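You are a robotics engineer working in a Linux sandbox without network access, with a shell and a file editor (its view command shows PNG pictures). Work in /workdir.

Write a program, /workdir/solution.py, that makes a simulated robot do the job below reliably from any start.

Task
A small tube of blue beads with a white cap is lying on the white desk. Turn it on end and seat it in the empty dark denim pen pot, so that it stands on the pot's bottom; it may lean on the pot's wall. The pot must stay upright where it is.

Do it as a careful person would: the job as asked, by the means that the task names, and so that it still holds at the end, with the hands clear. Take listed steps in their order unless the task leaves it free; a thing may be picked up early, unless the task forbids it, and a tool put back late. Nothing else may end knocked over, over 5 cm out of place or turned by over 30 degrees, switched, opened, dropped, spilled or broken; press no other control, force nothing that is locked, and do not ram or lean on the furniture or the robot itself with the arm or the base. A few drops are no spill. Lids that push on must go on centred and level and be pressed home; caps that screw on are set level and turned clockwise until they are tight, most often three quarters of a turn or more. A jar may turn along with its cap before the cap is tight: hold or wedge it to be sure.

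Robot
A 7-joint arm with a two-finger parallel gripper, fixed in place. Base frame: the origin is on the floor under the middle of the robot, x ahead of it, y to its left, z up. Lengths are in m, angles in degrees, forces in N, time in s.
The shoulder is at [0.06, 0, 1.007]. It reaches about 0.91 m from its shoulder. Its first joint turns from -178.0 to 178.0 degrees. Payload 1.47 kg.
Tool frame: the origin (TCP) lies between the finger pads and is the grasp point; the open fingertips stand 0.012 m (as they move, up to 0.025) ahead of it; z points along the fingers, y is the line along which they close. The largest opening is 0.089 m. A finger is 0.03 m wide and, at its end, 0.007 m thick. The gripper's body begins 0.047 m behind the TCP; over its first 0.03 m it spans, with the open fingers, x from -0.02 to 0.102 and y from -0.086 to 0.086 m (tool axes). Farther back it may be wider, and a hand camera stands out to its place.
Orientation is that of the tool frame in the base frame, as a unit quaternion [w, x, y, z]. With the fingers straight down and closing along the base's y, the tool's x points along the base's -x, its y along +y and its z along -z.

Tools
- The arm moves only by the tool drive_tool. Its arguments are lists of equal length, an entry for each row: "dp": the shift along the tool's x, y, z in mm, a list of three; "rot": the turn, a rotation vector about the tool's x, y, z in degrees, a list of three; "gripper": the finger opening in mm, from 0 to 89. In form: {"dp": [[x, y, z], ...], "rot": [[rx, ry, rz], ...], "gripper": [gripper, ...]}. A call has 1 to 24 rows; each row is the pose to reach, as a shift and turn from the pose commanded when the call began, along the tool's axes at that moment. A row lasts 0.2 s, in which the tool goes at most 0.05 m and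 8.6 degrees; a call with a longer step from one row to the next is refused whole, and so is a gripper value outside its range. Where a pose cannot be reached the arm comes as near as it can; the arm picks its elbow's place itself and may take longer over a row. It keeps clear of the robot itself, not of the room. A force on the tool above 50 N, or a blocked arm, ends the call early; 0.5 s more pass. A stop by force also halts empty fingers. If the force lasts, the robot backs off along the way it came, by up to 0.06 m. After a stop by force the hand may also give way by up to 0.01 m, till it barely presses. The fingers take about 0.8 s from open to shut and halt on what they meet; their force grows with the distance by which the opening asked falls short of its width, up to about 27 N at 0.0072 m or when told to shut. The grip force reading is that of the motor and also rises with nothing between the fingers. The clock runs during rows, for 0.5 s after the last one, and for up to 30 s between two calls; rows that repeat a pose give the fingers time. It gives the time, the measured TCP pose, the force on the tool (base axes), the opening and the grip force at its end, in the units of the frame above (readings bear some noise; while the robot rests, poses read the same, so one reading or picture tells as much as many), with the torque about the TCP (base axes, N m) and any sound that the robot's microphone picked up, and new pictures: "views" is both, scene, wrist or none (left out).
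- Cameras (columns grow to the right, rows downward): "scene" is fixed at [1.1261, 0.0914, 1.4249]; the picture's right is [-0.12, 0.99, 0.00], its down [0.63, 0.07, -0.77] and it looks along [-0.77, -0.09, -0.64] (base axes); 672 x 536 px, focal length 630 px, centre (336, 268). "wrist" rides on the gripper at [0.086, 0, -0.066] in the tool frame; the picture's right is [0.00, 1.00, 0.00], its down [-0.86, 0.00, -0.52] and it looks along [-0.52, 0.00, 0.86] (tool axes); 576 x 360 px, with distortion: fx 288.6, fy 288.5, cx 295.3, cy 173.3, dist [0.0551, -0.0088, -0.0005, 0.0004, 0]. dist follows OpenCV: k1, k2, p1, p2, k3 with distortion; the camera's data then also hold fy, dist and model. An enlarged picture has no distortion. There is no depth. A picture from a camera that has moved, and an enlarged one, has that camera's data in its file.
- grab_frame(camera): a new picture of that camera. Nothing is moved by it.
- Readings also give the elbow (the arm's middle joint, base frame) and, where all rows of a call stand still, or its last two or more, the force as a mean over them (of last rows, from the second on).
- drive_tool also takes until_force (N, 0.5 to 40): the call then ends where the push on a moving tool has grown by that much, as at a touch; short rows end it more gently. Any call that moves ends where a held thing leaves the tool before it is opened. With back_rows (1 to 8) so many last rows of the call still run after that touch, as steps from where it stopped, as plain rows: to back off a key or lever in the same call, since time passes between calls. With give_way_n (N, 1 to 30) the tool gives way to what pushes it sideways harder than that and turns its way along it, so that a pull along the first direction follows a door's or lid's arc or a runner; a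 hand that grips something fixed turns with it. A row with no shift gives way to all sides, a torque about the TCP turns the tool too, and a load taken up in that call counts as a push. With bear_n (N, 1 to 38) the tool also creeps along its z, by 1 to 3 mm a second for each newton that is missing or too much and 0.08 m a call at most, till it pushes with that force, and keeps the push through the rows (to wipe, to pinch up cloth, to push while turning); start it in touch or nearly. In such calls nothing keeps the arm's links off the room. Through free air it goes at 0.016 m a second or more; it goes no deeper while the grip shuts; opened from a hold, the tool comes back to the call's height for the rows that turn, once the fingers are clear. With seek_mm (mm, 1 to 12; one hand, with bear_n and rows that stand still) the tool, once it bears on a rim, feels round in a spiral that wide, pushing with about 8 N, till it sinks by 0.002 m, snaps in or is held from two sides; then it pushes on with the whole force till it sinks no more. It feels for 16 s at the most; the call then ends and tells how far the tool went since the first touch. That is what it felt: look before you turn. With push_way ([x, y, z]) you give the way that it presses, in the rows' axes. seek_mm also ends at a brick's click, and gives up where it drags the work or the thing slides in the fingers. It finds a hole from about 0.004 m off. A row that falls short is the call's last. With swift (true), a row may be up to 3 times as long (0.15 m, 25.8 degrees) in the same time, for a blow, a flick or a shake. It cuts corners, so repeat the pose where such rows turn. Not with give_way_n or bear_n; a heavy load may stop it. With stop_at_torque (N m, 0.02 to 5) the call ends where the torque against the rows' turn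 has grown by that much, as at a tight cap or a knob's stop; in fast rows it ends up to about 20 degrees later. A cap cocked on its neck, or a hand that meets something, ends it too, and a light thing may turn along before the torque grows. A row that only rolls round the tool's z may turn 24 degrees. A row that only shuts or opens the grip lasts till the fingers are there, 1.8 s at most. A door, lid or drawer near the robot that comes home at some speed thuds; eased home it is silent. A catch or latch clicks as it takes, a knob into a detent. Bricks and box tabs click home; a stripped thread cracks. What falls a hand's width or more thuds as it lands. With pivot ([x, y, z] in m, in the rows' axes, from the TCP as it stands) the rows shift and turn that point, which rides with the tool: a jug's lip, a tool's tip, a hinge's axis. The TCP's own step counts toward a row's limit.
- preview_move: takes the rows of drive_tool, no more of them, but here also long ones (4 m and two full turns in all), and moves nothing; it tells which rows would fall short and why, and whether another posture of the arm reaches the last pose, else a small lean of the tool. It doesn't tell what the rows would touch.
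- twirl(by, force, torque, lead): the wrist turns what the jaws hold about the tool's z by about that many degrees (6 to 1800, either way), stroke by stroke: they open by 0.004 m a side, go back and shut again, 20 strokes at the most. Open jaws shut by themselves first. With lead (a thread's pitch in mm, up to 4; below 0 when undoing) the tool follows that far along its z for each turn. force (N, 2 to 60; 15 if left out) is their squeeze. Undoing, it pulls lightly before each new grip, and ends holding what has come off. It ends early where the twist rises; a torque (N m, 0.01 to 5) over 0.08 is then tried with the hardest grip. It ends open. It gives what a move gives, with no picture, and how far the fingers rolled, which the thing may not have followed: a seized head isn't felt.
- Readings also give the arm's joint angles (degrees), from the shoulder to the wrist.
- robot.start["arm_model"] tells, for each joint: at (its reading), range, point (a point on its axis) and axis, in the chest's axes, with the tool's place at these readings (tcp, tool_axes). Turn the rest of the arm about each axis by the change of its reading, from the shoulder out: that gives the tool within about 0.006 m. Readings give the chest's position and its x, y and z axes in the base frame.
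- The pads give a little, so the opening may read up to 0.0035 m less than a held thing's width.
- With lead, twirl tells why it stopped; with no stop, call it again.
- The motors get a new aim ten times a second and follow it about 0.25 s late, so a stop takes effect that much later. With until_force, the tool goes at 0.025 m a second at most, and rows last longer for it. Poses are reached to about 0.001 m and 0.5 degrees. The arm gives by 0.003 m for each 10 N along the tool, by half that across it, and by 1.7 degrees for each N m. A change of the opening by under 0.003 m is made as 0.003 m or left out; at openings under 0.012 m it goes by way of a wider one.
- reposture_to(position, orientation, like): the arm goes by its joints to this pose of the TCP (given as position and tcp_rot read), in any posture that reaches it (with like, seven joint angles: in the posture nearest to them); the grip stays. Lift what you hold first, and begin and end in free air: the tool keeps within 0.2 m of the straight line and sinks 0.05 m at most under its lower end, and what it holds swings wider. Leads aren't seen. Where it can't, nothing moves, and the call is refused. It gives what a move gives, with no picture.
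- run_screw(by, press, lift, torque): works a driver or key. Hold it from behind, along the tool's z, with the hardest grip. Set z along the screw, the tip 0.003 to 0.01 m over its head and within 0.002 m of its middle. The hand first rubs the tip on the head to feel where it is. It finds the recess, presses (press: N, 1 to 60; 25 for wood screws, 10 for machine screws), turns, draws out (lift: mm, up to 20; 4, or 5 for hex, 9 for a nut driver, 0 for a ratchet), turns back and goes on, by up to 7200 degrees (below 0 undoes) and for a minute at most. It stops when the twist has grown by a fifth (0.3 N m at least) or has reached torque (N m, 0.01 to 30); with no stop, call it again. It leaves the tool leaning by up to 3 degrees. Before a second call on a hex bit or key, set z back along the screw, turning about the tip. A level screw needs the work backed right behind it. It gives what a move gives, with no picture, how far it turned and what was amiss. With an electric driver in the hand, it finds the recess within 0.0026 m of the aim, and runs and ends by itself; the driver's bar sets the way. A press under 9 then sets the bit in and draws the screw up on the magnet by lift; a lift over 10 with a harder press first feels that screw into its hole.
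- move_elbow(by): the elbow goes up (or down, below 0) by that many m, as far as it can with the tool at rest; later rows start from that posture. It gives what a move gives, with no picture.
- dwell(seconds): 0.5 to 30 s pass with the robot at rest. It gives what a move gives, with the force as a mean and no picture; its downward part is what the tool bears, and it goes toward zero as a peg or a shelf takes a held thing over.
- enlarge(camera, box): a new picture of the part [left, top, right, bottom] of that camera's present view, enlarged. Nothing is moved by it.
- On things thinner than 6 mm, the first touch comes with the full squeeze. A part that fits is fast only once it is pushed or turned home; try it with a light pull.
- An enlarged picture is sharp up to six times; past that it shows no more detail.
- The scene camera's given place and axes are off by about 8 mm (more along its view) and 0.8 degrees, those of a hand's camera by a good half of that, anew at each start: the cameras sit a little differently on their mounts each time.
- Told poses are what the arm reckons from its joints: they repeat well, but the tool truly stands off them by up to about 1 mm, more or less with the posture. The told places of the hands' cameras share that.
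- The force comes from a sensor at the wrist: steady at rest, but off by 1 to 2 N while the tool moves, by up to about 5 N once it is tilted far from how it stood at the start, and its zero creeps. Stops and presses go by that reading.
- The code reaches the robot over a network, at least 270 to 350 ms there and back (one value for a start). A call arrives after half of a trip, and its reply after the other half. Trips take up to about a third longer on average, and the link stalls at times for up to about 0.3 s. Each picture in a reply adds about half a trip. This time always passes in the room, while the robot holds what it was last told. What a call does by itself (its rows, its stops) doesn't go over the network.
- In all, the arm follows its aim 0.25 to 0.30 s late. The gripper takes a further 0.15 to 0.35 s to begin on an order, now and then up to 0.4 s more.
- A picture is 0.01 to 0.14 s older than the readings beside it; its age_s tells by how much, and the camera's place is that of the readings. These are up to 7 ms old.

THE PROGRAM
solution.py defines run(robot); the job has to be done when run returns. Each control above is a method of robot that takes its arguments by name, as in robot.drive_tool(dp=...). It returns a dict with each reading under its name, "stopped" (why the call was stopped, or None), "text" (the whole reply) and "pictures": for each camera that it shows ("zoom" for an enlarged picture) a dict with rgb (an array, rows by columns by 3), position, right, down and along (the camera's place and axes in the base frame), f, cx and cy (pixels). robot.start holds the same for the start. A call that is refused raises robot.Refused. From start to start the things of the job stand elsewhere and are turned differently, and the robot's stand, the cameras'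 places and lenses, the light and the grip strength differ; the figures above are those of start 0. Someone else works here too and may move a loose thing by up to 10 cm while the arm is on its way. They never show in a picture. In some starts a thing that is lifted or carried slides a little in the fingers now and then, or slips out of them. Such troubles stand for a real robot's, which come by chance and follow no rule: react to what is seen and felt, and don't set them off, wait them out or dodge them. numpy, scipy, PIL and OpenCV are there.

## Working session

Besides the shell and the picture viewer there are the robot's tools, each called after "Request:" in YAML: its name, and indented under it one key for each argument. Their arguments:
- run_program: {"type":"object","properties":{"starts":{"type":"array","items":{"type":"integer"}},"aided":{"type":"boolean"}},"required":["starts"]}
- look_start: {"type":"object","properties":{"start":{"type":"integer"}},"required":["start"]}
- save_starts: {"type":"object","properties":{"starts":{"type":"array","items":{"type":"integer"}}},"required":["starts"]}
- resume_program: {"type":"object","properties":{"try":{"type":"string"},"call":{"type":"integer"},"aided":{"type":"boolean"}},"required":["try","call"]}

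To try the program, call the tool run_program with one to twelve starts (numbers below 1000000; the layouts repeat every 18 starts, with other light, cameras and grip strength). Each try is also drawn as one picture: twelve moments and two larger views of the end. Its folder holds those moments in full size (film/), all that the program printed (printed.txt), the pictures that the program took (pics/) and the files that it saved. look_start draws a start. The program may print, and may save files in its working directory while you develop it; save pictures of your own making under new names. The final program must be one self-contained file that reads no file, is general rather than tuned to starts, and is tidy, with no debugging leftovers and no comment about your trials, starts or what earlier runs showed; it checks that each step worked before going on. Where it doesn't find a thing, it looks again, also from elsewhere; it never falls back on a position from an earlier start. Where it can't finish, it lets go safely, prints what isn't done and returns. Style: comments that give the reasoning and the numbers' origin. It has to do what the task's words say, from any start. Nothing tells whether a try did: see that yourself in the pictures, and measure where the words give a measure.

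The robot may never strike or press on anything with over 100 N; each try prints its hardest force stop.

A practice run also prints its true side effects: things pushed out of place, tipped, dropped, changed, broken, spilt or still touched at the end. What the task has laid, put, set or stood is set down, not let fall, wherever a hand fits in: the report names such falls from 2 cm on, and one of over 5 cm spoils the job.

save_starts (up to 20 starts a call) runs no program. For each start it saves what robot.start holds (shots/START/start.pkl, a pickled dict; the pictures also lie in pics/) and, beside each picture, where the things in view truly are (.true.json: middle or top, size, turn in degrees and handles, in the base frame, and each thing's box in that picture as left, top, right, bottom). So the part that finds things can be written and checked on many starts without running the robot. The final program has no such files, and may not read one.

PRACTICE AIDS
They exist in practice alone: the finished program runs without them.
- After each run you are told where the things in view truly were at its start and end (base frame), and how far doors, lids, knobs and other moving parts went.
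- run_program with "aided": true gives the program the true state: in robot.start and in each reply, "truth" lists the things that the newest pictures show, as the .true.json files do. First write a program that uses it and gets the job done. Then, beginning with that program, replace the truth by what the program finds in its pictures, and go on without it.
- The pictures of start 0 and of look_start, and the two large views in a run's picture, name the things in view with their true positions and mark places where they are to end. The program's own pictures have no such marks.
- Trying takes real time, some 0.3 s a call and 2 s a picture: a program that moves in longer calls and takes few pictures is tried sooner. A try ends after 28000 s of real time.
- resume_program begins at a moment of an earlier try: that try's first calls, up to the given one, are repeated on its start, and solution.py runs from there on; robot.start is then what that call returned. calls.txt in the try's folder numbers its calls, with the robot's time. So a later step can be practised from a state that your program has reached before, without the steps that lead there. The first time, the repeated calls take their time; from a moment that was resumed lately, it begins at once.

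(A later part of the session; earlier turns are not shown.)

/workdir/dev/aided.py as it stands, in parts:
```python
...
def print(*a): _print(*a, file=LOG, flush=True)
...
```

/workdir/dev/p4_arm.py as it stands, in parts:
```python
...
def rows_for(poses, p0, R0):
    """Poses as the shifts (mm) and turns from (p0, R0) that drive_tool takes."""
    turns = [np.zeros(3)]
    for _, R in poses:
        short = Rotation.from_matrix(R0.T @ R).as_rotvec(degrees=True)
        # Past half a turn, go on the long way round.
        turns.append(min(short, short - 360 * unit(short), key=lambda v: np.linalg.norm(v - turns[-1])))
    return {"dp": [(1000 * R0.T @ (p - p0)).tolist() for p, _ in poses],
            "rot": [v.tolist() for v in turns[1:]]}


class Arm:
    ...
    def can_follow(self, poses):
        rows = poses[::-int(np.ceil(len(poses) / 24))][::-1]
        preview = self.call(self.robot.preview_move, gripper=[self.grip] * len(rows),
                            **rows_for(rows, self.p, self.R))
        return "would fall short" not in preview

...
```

View /workdir/runs/020_start41413/film.png

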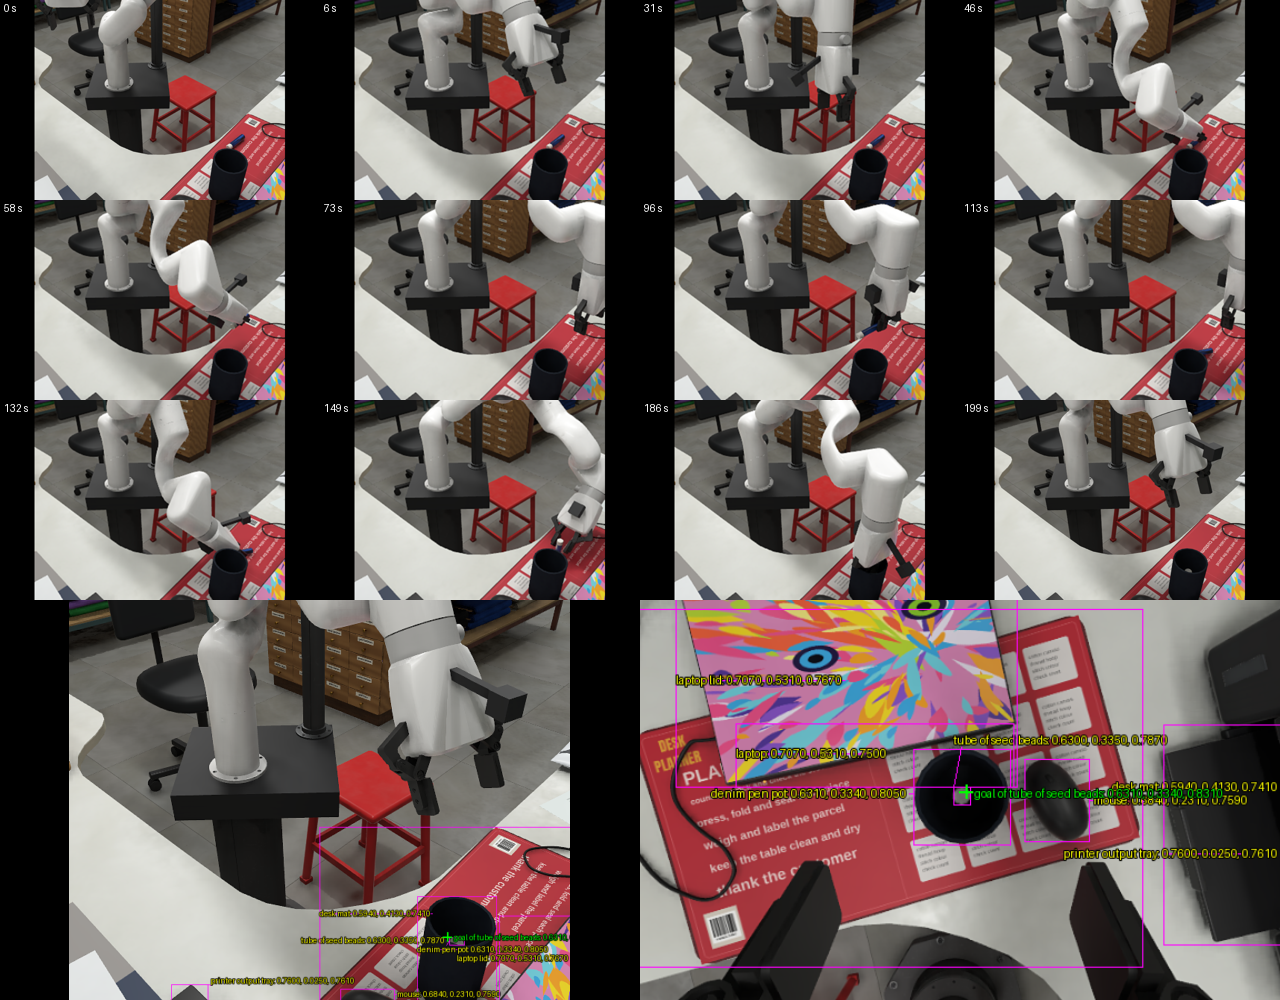

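Request:
run_program:
  starts: [104729,215833,326941,438057,549172,660284,771395,882403,993518,150626,261734,372849]

```text
start 104729: the program ran to its end; ended at 116 s after 46 calls; force stops 0; side effects: none; picture: runs/021_start104729/film.png
truly, at the start (base frame, m): tube of seed beads middle [0.404, 0.483, 0.751], turned 31.0 degrees; denim pen pot middle [0.494, 0.373, 0.805], turned -24.0 degrees
truly, at the end (base frame, m): tube of seed beads middle [0.496, 0.374, 0.787], turned -50.0 degrees; denim pen pot middle [0.494, 0.373, 0.805], turned -24.0 degrees; desk mat middle [0.558, 0.449, 0.741], turned -43.0 degrees; mouse middle [0.649, 0.266, 0.759], turned -30.0 degrees; laptop lid middle [0.672, 0.566, 0.767], turned to -0.0 degrees (shut 0.0, open 105.0); laptop middle [0.672, 0.566, 0.75], turned -47.0 degrees
truly, parts that move: laptop lid turns from 0 (shut) to 105 (open) degrees: -0 at the start, -0 to -0 on the way, -0 at the end; stapler arm turns from 0 (shut) to 7 (open) degrees: -0 at the start, -0 to -0 on the way, -0 at the end
The tube is in the pot.

start 215833: the program ran to its end; ended at 238 s after 98 calls; force stops 0; side effects: none; picture: runs/021_start215833/film.png
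truly, at the start (base frame, m): tube of seed beads middle [0.448, 0.413, 0.751], turned -140.0 degrees; denim pen pot middle [0.631, 0.334, 0.805], turned -127.0 degrees
truly, at the end (base frame, m): tube of seed beads middle [0.63, 0.334, 0.787], turned -59.0 degrees; denim pen pot middle [0.631, 0.334, 0.805], turned -128.0 degrees; mouse middle [0.684, 0.23, 0.759], turned -30.0 degrees; desk mat middle [0.594, 0.413, 0.741], turned -44.0 degrees; laptop lid middle [0.707, 0.531, 0.767], turned to -0.0 degrees (shut 0.0, open 105.0); laptop middle [0.707, 0.53, 0.75], turned -47.0 degrees; printer output tray middle [0.76, 0.024, 0.761], slid to 0.075 (shut 0.0, open 0.085)
truly, parts that move: laptop lid turns from 0 (shut) to 105 (open) degrees: -0 at the start, -0 to -0 on the way, -0 at the end; printer output tray slides from 0 (shut) to 85 (open) mm: 75 at the start, 75 to 75 on the way, 75 at the end; extension board switch turns from -7 (shut) to 7 (open) degrees: 7 at the start, 7 to 7 on the way, 7 at the end; stapler arm turns from 0 (shut) to 7 (open) degrees: -0 at the start, -0 to -0 on the way, -0 at the end
Setback: the tube slipped out of the fingers.
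Setback: the arm was stopped (stopped in row 1: the force on the tool changed by as much as was asked; the commanded pose now lies on the row's line, as far along as the tool got).
The tube is in the pot.

start 326941: the program ran to its end; ended at 115 s after 46 calls; force stops 0; side effects: none; picture: runs/021_start326941/film.png
truly, at the start (base frame, m): tube of seed beads middle [0.446, 0.513, 0.751], turned 34.0 degrees; denim pen pot middle [0.52, 0.421, 0.805], turned -56.0 degrees
truly, at the end (base frame, m): tube of seed beads middle [0.521, 0.421, 0.787], turned 43.0 degrees; denim pen pot middle [0.52, 0.421, 0.805], turned -56.0 degrees; desk mat middle [0.594, 0.484, 0.741], turned -43.0 degrees; mouse middle [0.684, 0.301, 0.759], turned -30.0 degrees; laptop lid middle [0.707, 0.601, 0.767], turned to -0.0 degrees (shut 0.0, open 105.0); laptop middle [0.707, 0.601, 0.75], turned -47.0 degrees; laptop cord middle [0.47, 0.733, 0.747]
truly, parts that move: laptop lid turns from 0 (shut) to 105 (open) degrees: -0 at the start, -0 to -0 on the way, -0 at the end; stapler arm turns from 0 (shut) to 7 (open) degrees: -0 at the start, -0 to -0 on the way, -0 at the end; printer output tray slides from 0 (shut) to 85 (open) mm: 75 at the start, 75 to 75 on the way, 75 at the end
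Setback: the tube slipped out of the fingers.
The tube is in the pot.

start 438057: the program ran to its end; ended at 167 s after 63 calls; force stops 0; side effects: none; picture: runs/021_start438057/film.png
truly, at the start (base frame, m): tube of seed beads middle [0.358, 0.481, 0.751], turned -14.0 degrees; denim pen pot middle [0.52, 0.428, 0.805], turned 95.0 degrees
truly, at the end (base frame, m): tube of seed beads middle [0.519, 0.428, 0.787], turned -47.0 degrees; denim pen pot middle [0.52, 0.428, 0.805], turned 95.0 degrees; desk mat middle [0.558, 0.449, 0.741], turned -43.0 degrees; mouse middle [0.649, 0.266, 0.759], turned -30.0 degrees; laptop lid middle [0.672, 0.566, 0.767], turned to -0.0 degrees (shut 0.0, open 105.0); laptop middle [0.672, 0.566, 0.75], turned -47.0 degrees; laptop cord middle [0.434, 0.698, 0.747]
truly, parts that move: laptop lid turns from 0 (shut) to 105 (open) degrees: -0 at the start, -0 to -0 on the way, -0 at the end; stapler arm turns from 0 (shut) to 7 (open) degrees: -0 at the start, -0 to -0 on the way, -0 at the end
The tube is in the pot.

start 549172: the program ran to its end; ended at 168 s after 63 calls; force stops 0; side effects: none; picture: runs/021_start549172/film.png
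truly, at the start (base frame, m): tube of seed beads middle [0.493, 0.465, 0.751], turned -53.0 degrees; denim pen pot middle [0.565, 0.364, 0.805], turned 63.0 degrees
truly, at the end (base frame, m): tube of seed beads middle [0.564, 0.363, 0.787], turned -54.0 degrees; denim pen pot middle [0.565, 0.364, 0.805], turned 63.0 degrees; mouse middle [0.684, 0.301, 0.759], turned -30.0 degrees; desk mat middle [0.594, 0.484, 0.741], turned -43.0 degrees; laptop lid middle [0.707, 0.602, 0.767], turned to -0.0 degrees (shut 0.0, open 105.0); laptop middle [0.707, 0.601, 0.75], turned -47.0 degrees; printer output tray middle [0.76, 0.095, 0.761], slid to 0.075 (shut 0.0, open 0.085)
truly, parts that move: printer output tray slides from 0 (shut) to 85 (open) mm: 75 at the start, 75 to 75 on the way, 75 at the end; laptop lid turns from 0 (shut) to 105 (open) degrees: -0 at the start, -0 to -0 on the way, -0 at the end; stapler arm turns from 0 (shut) to 7 (open) degrees: -0 at the start, -0 to -0 on the way, -0 at the end
The tube is in the pot.

start 660284: the program ran to its end; ended at 129 s after 48 calls; force stops 0; side effects: none; picture: runs/021_start660284/film.png
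truly, at the start (base frame, m): tube of seed beads middle [0.503, 0.452, 0.751], turned 51.0 degrees; denim pen pot middle [0.604, 0.412, 0.805], turned 51.0 degrees
truly, at the end (base frame, m): tube of seed beads middle [0.604, 0.411, 0.787], turned -53.0 degrees; denim pen pot middle [0.604, 0.412, 0.805], turned 51.0 degrees; desk mat middle [0.664, 0.484, 0.741], turned -43.0 degrees; mouse middle [0.755, 0.302, 0.759], turned -30.0 degrees; laptop lid middle [0.778, 0.602, 0.767], turned to -0.0 degrees (shut 0.0, open 105.0); laptop middle [0.778, 0.601, 0.75], turned -47.0 degrees
truly, parts that move: laptop lid turns from 0 (shut) to 105 (open) degrees: -0 at the start, -0 to -0 on the way, -0 at the end; stapler arm turns from 0 (shut) to 7 (open) degrees: -0 at the start, -0 to -0 on the way, -0 at the end
The tube is in the pot.

start 771395: the program ran to its end; ended at 116 s after 46 calls; force stops 0; side effects: none; picture: runs/021_start771395/film.png
truly, at the start (base frame, m): tube of seed beads middle [0.404, 0.483, 0.751], turned 31.0 degrees; denim pen pot middle [0.494, 0.373, 0.805], turned -24.0 degrees
truly, at the end (base frame, m): tube of seed beads middle [0.495, 0.374, 0.787], turned 130.0 degrees; denim pen pot middle [0.494, 0.373, 0.805], turned -24.0 degrees; desk mat middle [0.558, 0.449, 0.741], turned -43.0 degrees; mouse middle [0.649, 0.266, 0.759], turned -30.0 degrees; laptop lid middle [0.672, 0.566, 0.767], turned to -0.0 degrees (shut 0.0, open 105.0); laptop middle [0.672, 0.566, 0.75], turned -47.0 degrees
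truly, parts that move: laptop lid turns from 0 (shut) to 105 (open) degrees: -0 at the start, -0 to -0 on the way, -0 at the end; stapler arm turns from 0 (shut) to 7 (open) degrees: -0 at the start, -0 to -0 on the way, -0 at the end
The tube is in the pot.

start 882403: the program ran to its end; ended at 122 s after 45 calls; force stops 0; side effects: none; picture: runs/021_start882403/film.png
truly, at the start (base frame, m): tube of seed beads middle [0.446, 0.513, 0.751], turned 34.0 degrees; denim pen pot middle [0.52, 0.421, 0.805], turned -56.0 degrees
truly, at the end (base frame, m): tube of seed beads middle [0.519, 0.422, 0.787], turned -48.0 degrees; denim pen pot middle [0.52, 0.421, 0.805], turned -56.0 degrees; desk mat middle [0.594, 0.484, 0.741], turned -43.0 degrees; mouse middle [0.684, 0.301, 0.759], turned -30.0 degrees; laptop lid middle [0.707, 0.601, 0.767], turned to -0.0 degrees (shut 0.0, open 105.0); laptop middle [0.707, 0.601, 0.75], turned -47.0 degrees; laptop cord middle [0.47, 0.733, 0.747]
truly, parts that move: laptop lid turns from 0 (shut) to 105 (open) degrees: -0 at the start, -0 to -0 on the way, -0 at the end; printer output tray slides from 0 (shut) to 85 (open) mm: 75 at the start, 75 to 75 on the way, 75 at the end; printer power key slides from 0 (shut) to 3 (open) mm: -0 at the start, -0 to -0 on the way, -0 at the end; printer copy key slides from 0 (shut) to 3 (open) mm: -0 at the start, -0 to -0 on the way, -0 at the end; printer cleaning key slides from 0 (shut) to 3 (open) mm: -0 at the start, -0 to -0 on the way, -0 at the end; scanner lid turns from 0 (shut) to 70 (open) degrees: -0 at the start, -0 to -0 on the way, -0 at the end
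The tube is in the pot.

start 993518: the program ran to its end; ended at 120 s after 46 calls; force stops 0; side effects: none; picture: runs/021_start993518/film.png
truly, at the start (base frame, m): tube of seed beads middle [0.503, 0.452, 0.751], turned 51.0 degrees; denim pen pot middle [0.604, 0.412, 0.805], turned 51.0 degrees
truly, at the end (base frame, m): tube of seed beads middle [0.604, 0.414, 0.787], turned -53.0 degrees; denim pen pot middle [0.604, 0.412, 0.805], turned 51.0 degrees; desk mat middle [0.664, 0.484, 0.741], turned -43.0 degrees; mouse middle [0.755, 0.302, 0.759], turned -30.0 degrees; laptop lid middle [0.778, 0.602, 0.767], turned to -0.0 degrees (shut 0.0, open 105.0); laptop middle [0.778, 0.601, 0.75], turned -47.0 degrees
truly, parts that move: laptop lid turns from 0 (shut) to 105 (open) degrees: -0 at the start, -0 to -0 on the way, -0 at the end; stapler arm turns from 0 (shut) to 7 (open) degrees: -0 at the start, -0 to -0 on the way, -0 at the end
The tube is in the pot.

start 150626: the program ran to its end; ended at 124 s after 46 calls; force stops 0; side effects: none; picture: runs/021_start150626/film.png
truly, at the start (base frame, m): tube of seed beads middle [0.506, 0.557, 0.751], turned 70.0 degrees; denim pen pot middle [0.593, 0.446, 0.805], turned 40.0 degrees
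truly, at the end (base frame, m): tube of seed beads middle [0.594, 0.447, 0.787], turned -50.0 degrees; denim pen pot middle [0.593, 0.446, 0.805], turned 40.0 degrees; desk mat middle [0.594, 0.484, 0.741], turned -43.0 degrees; mouse middle [0.684, 0.301, 0.759], turned -30.0 degrees; laptop lid middle [0.707, 0.602, 0.767], turned to -0.0 degrees (shut 0.0, open 105.0); laptop middle [0.707, 0.601, 0.75], turned -47.0 degrees; laptop cord middle [0.469, 0.733, 0.747]
truly, parts that move: laptop lid turns from 0 (shut) to 105 (open) degrees: -0 at the start, -0 to -0 on the way, -0 at the end; printer output tray slides from 0 (shut) to 85 (open) mm: 75 at the start, 75 to 75 on the way, 75 at the end; extension board switch turns from -7 (shut) to 7 (open) degrees: 7 at the start, 7 to 7 on the way, 7 at the end; stapler arm turns from 0 (shut) to 7 (open) degrees: -0 at the start, -0 to -0 on the way, -0 at the end; printer power key slides from 0 (shut) to 3 (open) mm: -0 at the start, -0 to -0 on the way, -0 at the end
The tube is in the pot.

start 261734: the program ran to its end; ended at 121 s after 46 calls; force stops 0; side effects: none; picture: runs/021_start261734/film.png
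truly, at the start (base frame, m): tube of seed beads middle [0.372, 0.543, 0.751], turned -179.0 degrees; denim pen pot middle [0.505, 0.445, 0.805], turned 102.0 degrees
truly, at the end (base frame, m): tube of seed beads middle [0.505, 0.446, 0.787], turned -45.0 degrees; denim pen pot middle [0.505, 0.445, 0.805], turned 102.0 degrees; desk mat middle [0.594, 0.484, 0.741], turned -43.0 degrees; mouse middle [0.684, 0.301, 0.759], turned -30.0 degrees; laptop lid middle [0.707, 0.602, 0.767], turned to -0.0 degrees (shut 0.0, open 105.0); laptop middle [0.707, 0.601, 0.75], turned -47.0 degrees; laptop cord middle [0.469, 0.733, 0.747]
truly, parts that move: laptop lid turns from 0 (shut) to 105 (open) degrees: -0 at the start, -0 to -0 on the way, -0 at the end; stapler arm turns from 0 (shut) to 7 (open) degrees: -0 at the start, -0 to -0 on the way, -0 at the end
The tube is in the pot.

start 372849: the program ran to its end; ended at 114 s after 45 calls; force stops 0; side effects: none; picture: runs/021_start372849/film.png
truly, at the start (base frame, m): tube of seed beads middle [0.494, 0.427, 0.751], turned 111.0 degrees; denim pen pot middle [0.567, 0.341, 0.805], turned 117.0 degrees
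truly, at the end (base frame, m): tube of seed beads middle [0.568, 0.341, 0.787], turned 124.0 degrees; denim pen pot middle [0.567, 0.341, 0.805], turned 117.0 degrees; desk mat middle [0.594, 0.413, 0.741], turned -43.0 degrees; mouse middle [0.684, 0.231, 0.759], turned -30.0 degrees; laptop lid middle [0.707, 0.531, 0.767], turned to -0.0 degrees (shut 0.0, open 105.0); laptop middle [0.707, 0.531, 0.75], turned -47.0 degrees
truly, parts that move: laptop lid turns from 0 (shut) to 105 (open) degrees: -0 at the start, -0 to -0 on the way, -0 at the end; printer output tray slides from 0 (shut) to 85 (open) mm: 75 at the start, 75 to 75 on the way, 75 at the end
The tube is in the pot.
```

```bash
cd /workdir && tail -12 runs/021_start326941/calls.txt | tr '\n' ';'; echo; ls runs/021_start326941/pics | grep png | tail -5 | tr '\n' ' '; echo; ls runs/021_start215833/pics | grep png | tr '\n' ' '; echo; sed -n 12,75p runs/021_start215833/calls.txt | sed 's/ drive_tool//; s/preview_move/P/' | tr '\n' ';'; python3 - <<'E'
import cv2,glob,numpy as np,json
fs=sorted(glob.glob('runs/021_start326941/pics/*wrist.png'))[-4:]+sorted(glob.glob('runs/021_start215833/pics/*wrist.png'))[6:18]
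ims=[cv2.imread(f) for f in fs]
print()
for im,f in zip(ims,fs):
    cv2.putText(im,f.split('/')[1][9:]+' '+f[-13:-10],(3,24),0,0.9,(0,255,255),2)
for f in fs[:4]: print(f[-13:],json.load(open(f[:-3]+'json'))['position'])
cv2.imwrite('pics/sh.png',cv2.resize(np.vstack([np.hstack(ims[k:k+4]) for k in (0,4,8,12)]),None,fx=0.62,fy=0.62,interpolation=cv2.INTER_AREA))
E
```

```text
35 85.7 s drive_tool;36 88.5 s drive_tool;37 93.8 s drive_tool;38 96.9 s drive_tool;39 101.7 s drive_tool;40 103.0 s drive_tool;41 104.5 s drive_tool;42 108.5 s drive_tool;43 108.8 s preview_move;44 110.6 s drive_tool;45 112.9 s drive_tool;46 114.6 s drive_tool;
039_wrist.png 040_wrist.png 048_wrist.png 050_wrist.png 061_wrist.png 
000_scene.png 000_wrist.png 001_scene.png 004_wrist.png 007_wrist.png 010_wrist.png 013_wrist.png 017_wrist.png 019_wrist.png 022_wrist.png 027_wrist.png 029_wrist.png 032_wrist.png 035_wrist.png 036_wrist.png 049_wrist.png 051_wrist.png 054_wrist.png 055_wrist.png 065_wrist.png 070_wrist.png 079_wrist.png 081_wrist.png 084_wrist.png 085_wrist.png 095_wrist.png 105_wrist.png 106_wrist.png 113_wrist.png 115_wrist.png 123_wrist.png 
12 35.6 s reposture_to;13 37.3 s;14 37.9 s P;15 42.3 s;16 43.7 s P;17 48.2 s;18 52.3 s;19 55.2 s reposture_to;20 57.1 s;21 57.7 s P;22 62.8 s;23 63.3 s P;24 67.8 s;25 69.5 s P;26 73.9 s;27 80.5 s;28 82.0 s;29 83.6 s;30 86.7 s;31 87.9 s;32 89.6 s;33 90.4 s P;34 92.0 s;35 93.4 s;36 93.7 s P;37 95.8 s;38 96.4 s P;39 100.8 s;40 101.9 s P;41 106.1 s;42 112.7 s;43 114.2 s;44 115.7 s;45 118.8 s;46 120.1 s;47 121.5 s;48 122.5 s P;49 123.9 s;50 127.0 s;51 128.5 s;52 128.8 s P;53 130.1 s;54 133.1 s;55 134.7 s;56 136.3 s;57 137.9 s;58 140.6 s;59 142.0 s;60 142.3 s P;61 144.5 s;62 145.1 s P;63 149.5 s;64 150.5 s P;65 154.8 s;66 161.2 s;67 162.7 s;68 164.3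 s;69 167.7 s;70 168.9 s;71 170.6 s;72 171.2 s P;73 172.9 s;74 177.0 s;75 179.6 s;
040_wrist.png [0.6974, 0.3519, 0.9278]
048_wrist.png [0.5823, 0.4812, 1.0631]
050_wrist.png [0.5835, 0.4807, 0.9684]
061_wrist.png [0.5222, 0.4239, 1.043]
```

View /workdir/pics/sh.png

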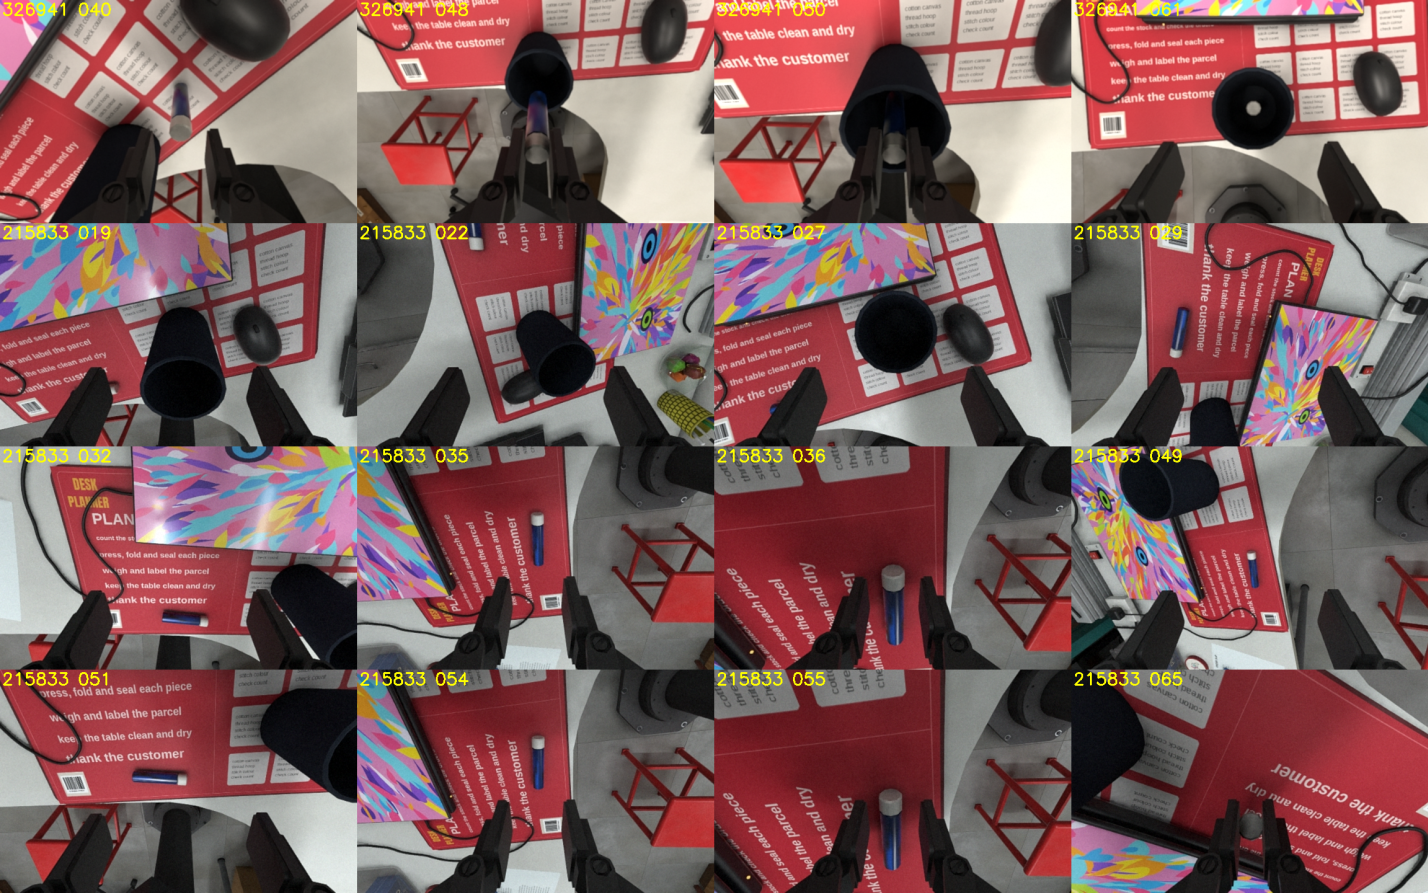

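```bash
cd /workdir && sed 's/ drive_tool//; s/preview_move/P/' runs/021_start326941/calls.txt | tr '\n' ';'; echo; ls runs/021_start326941/pics | grep png | tr '\n' ' '; cmp solution.py runs/021_start326941/solution.py && echo same-file; python3 - <<'E'
import cv2,glob,numpy as np,json
fs=sorted(glob.glob('runs/021_start326941/pics/*wrist.png'))[5:11]
ims=[cv2.imread(f) for f in fs]
for im,f in zip(ims,fs): cv2.putText(im,f[-13:-10],(3,24),0,0.9,(0,255,255),2)
cv2.imwrite('pics/sh.png',cv2.resize(np.vstack([np.hstack(ims[k:k+3]) for k in (0,3)]),None,fx=0.7,fy=0.7,interpolation=cv2.INTER_AREA))
E
```

```text
1 0.2 s grab_frame;2 3.6 s reposture_to;3 3.9 s P;4 5.4 s;5 7.7 s P;6 12.5 s;7 13.0 s P;8 17.5 s;9 18.0 s P;10 22.6 s;11 30.3 s P;12 33.0 s;13 39.4 s;14 41.0 s;15 42.6 s;16 45.9 s;17 47.2 s;18 49.0 s;19 49.7 s P;20 52.0 s;21 56.1 s;22 61.4 s;23 62.7 s;24 63.0 s P;25 66.1 s;26 66.6 s P;27 71.1 s;28 72.1 s P;29 74.4 s;30 78.2 s;31 79.8 s;32 81.8 s;33 83.3 s;34 83.7 s P;35 85.7 s;36 88.5 s;37 93.8 s;38 96.9 s;39 101.7 s;40 103.0 s;41 104.5 s;42 108.5 s;43 108.8 s P;44 110.6 s;45 112.9 s;46 114.6 s;
000_scene.png 000_wrist.png 001_scene.png 004_wrist.png 007_wrist.png 010_wrist.png 013_wrist.png 016_wrist.png 017_wrist.png 028_wrist.png 033_wrist.png 036_wrist.png 039_wrist.png 040_wrist.png 048_wrist.png 050_wrist.png 061_wrist.png same-file
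```

View /workdir/pics/sh.png

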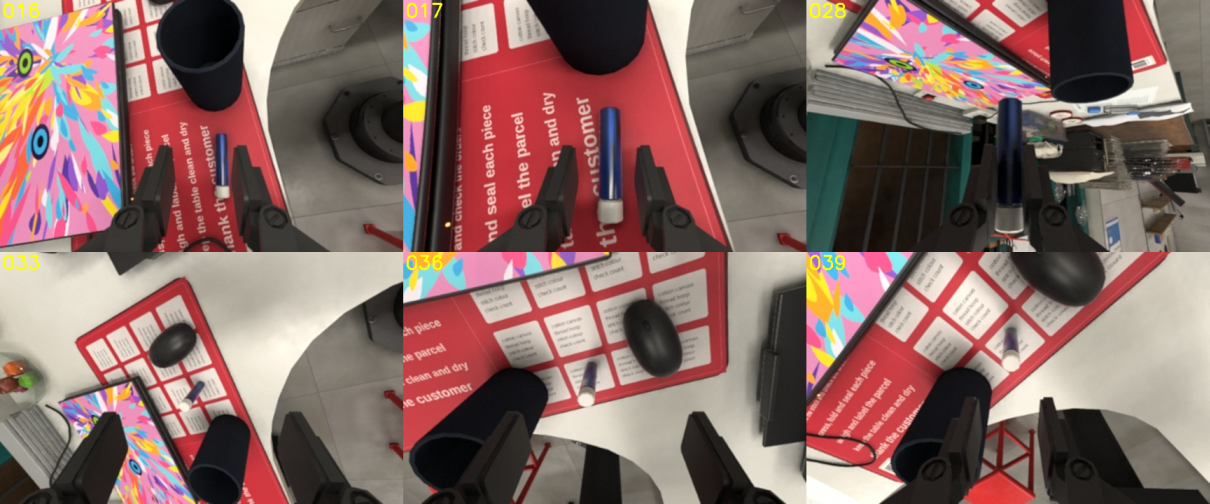

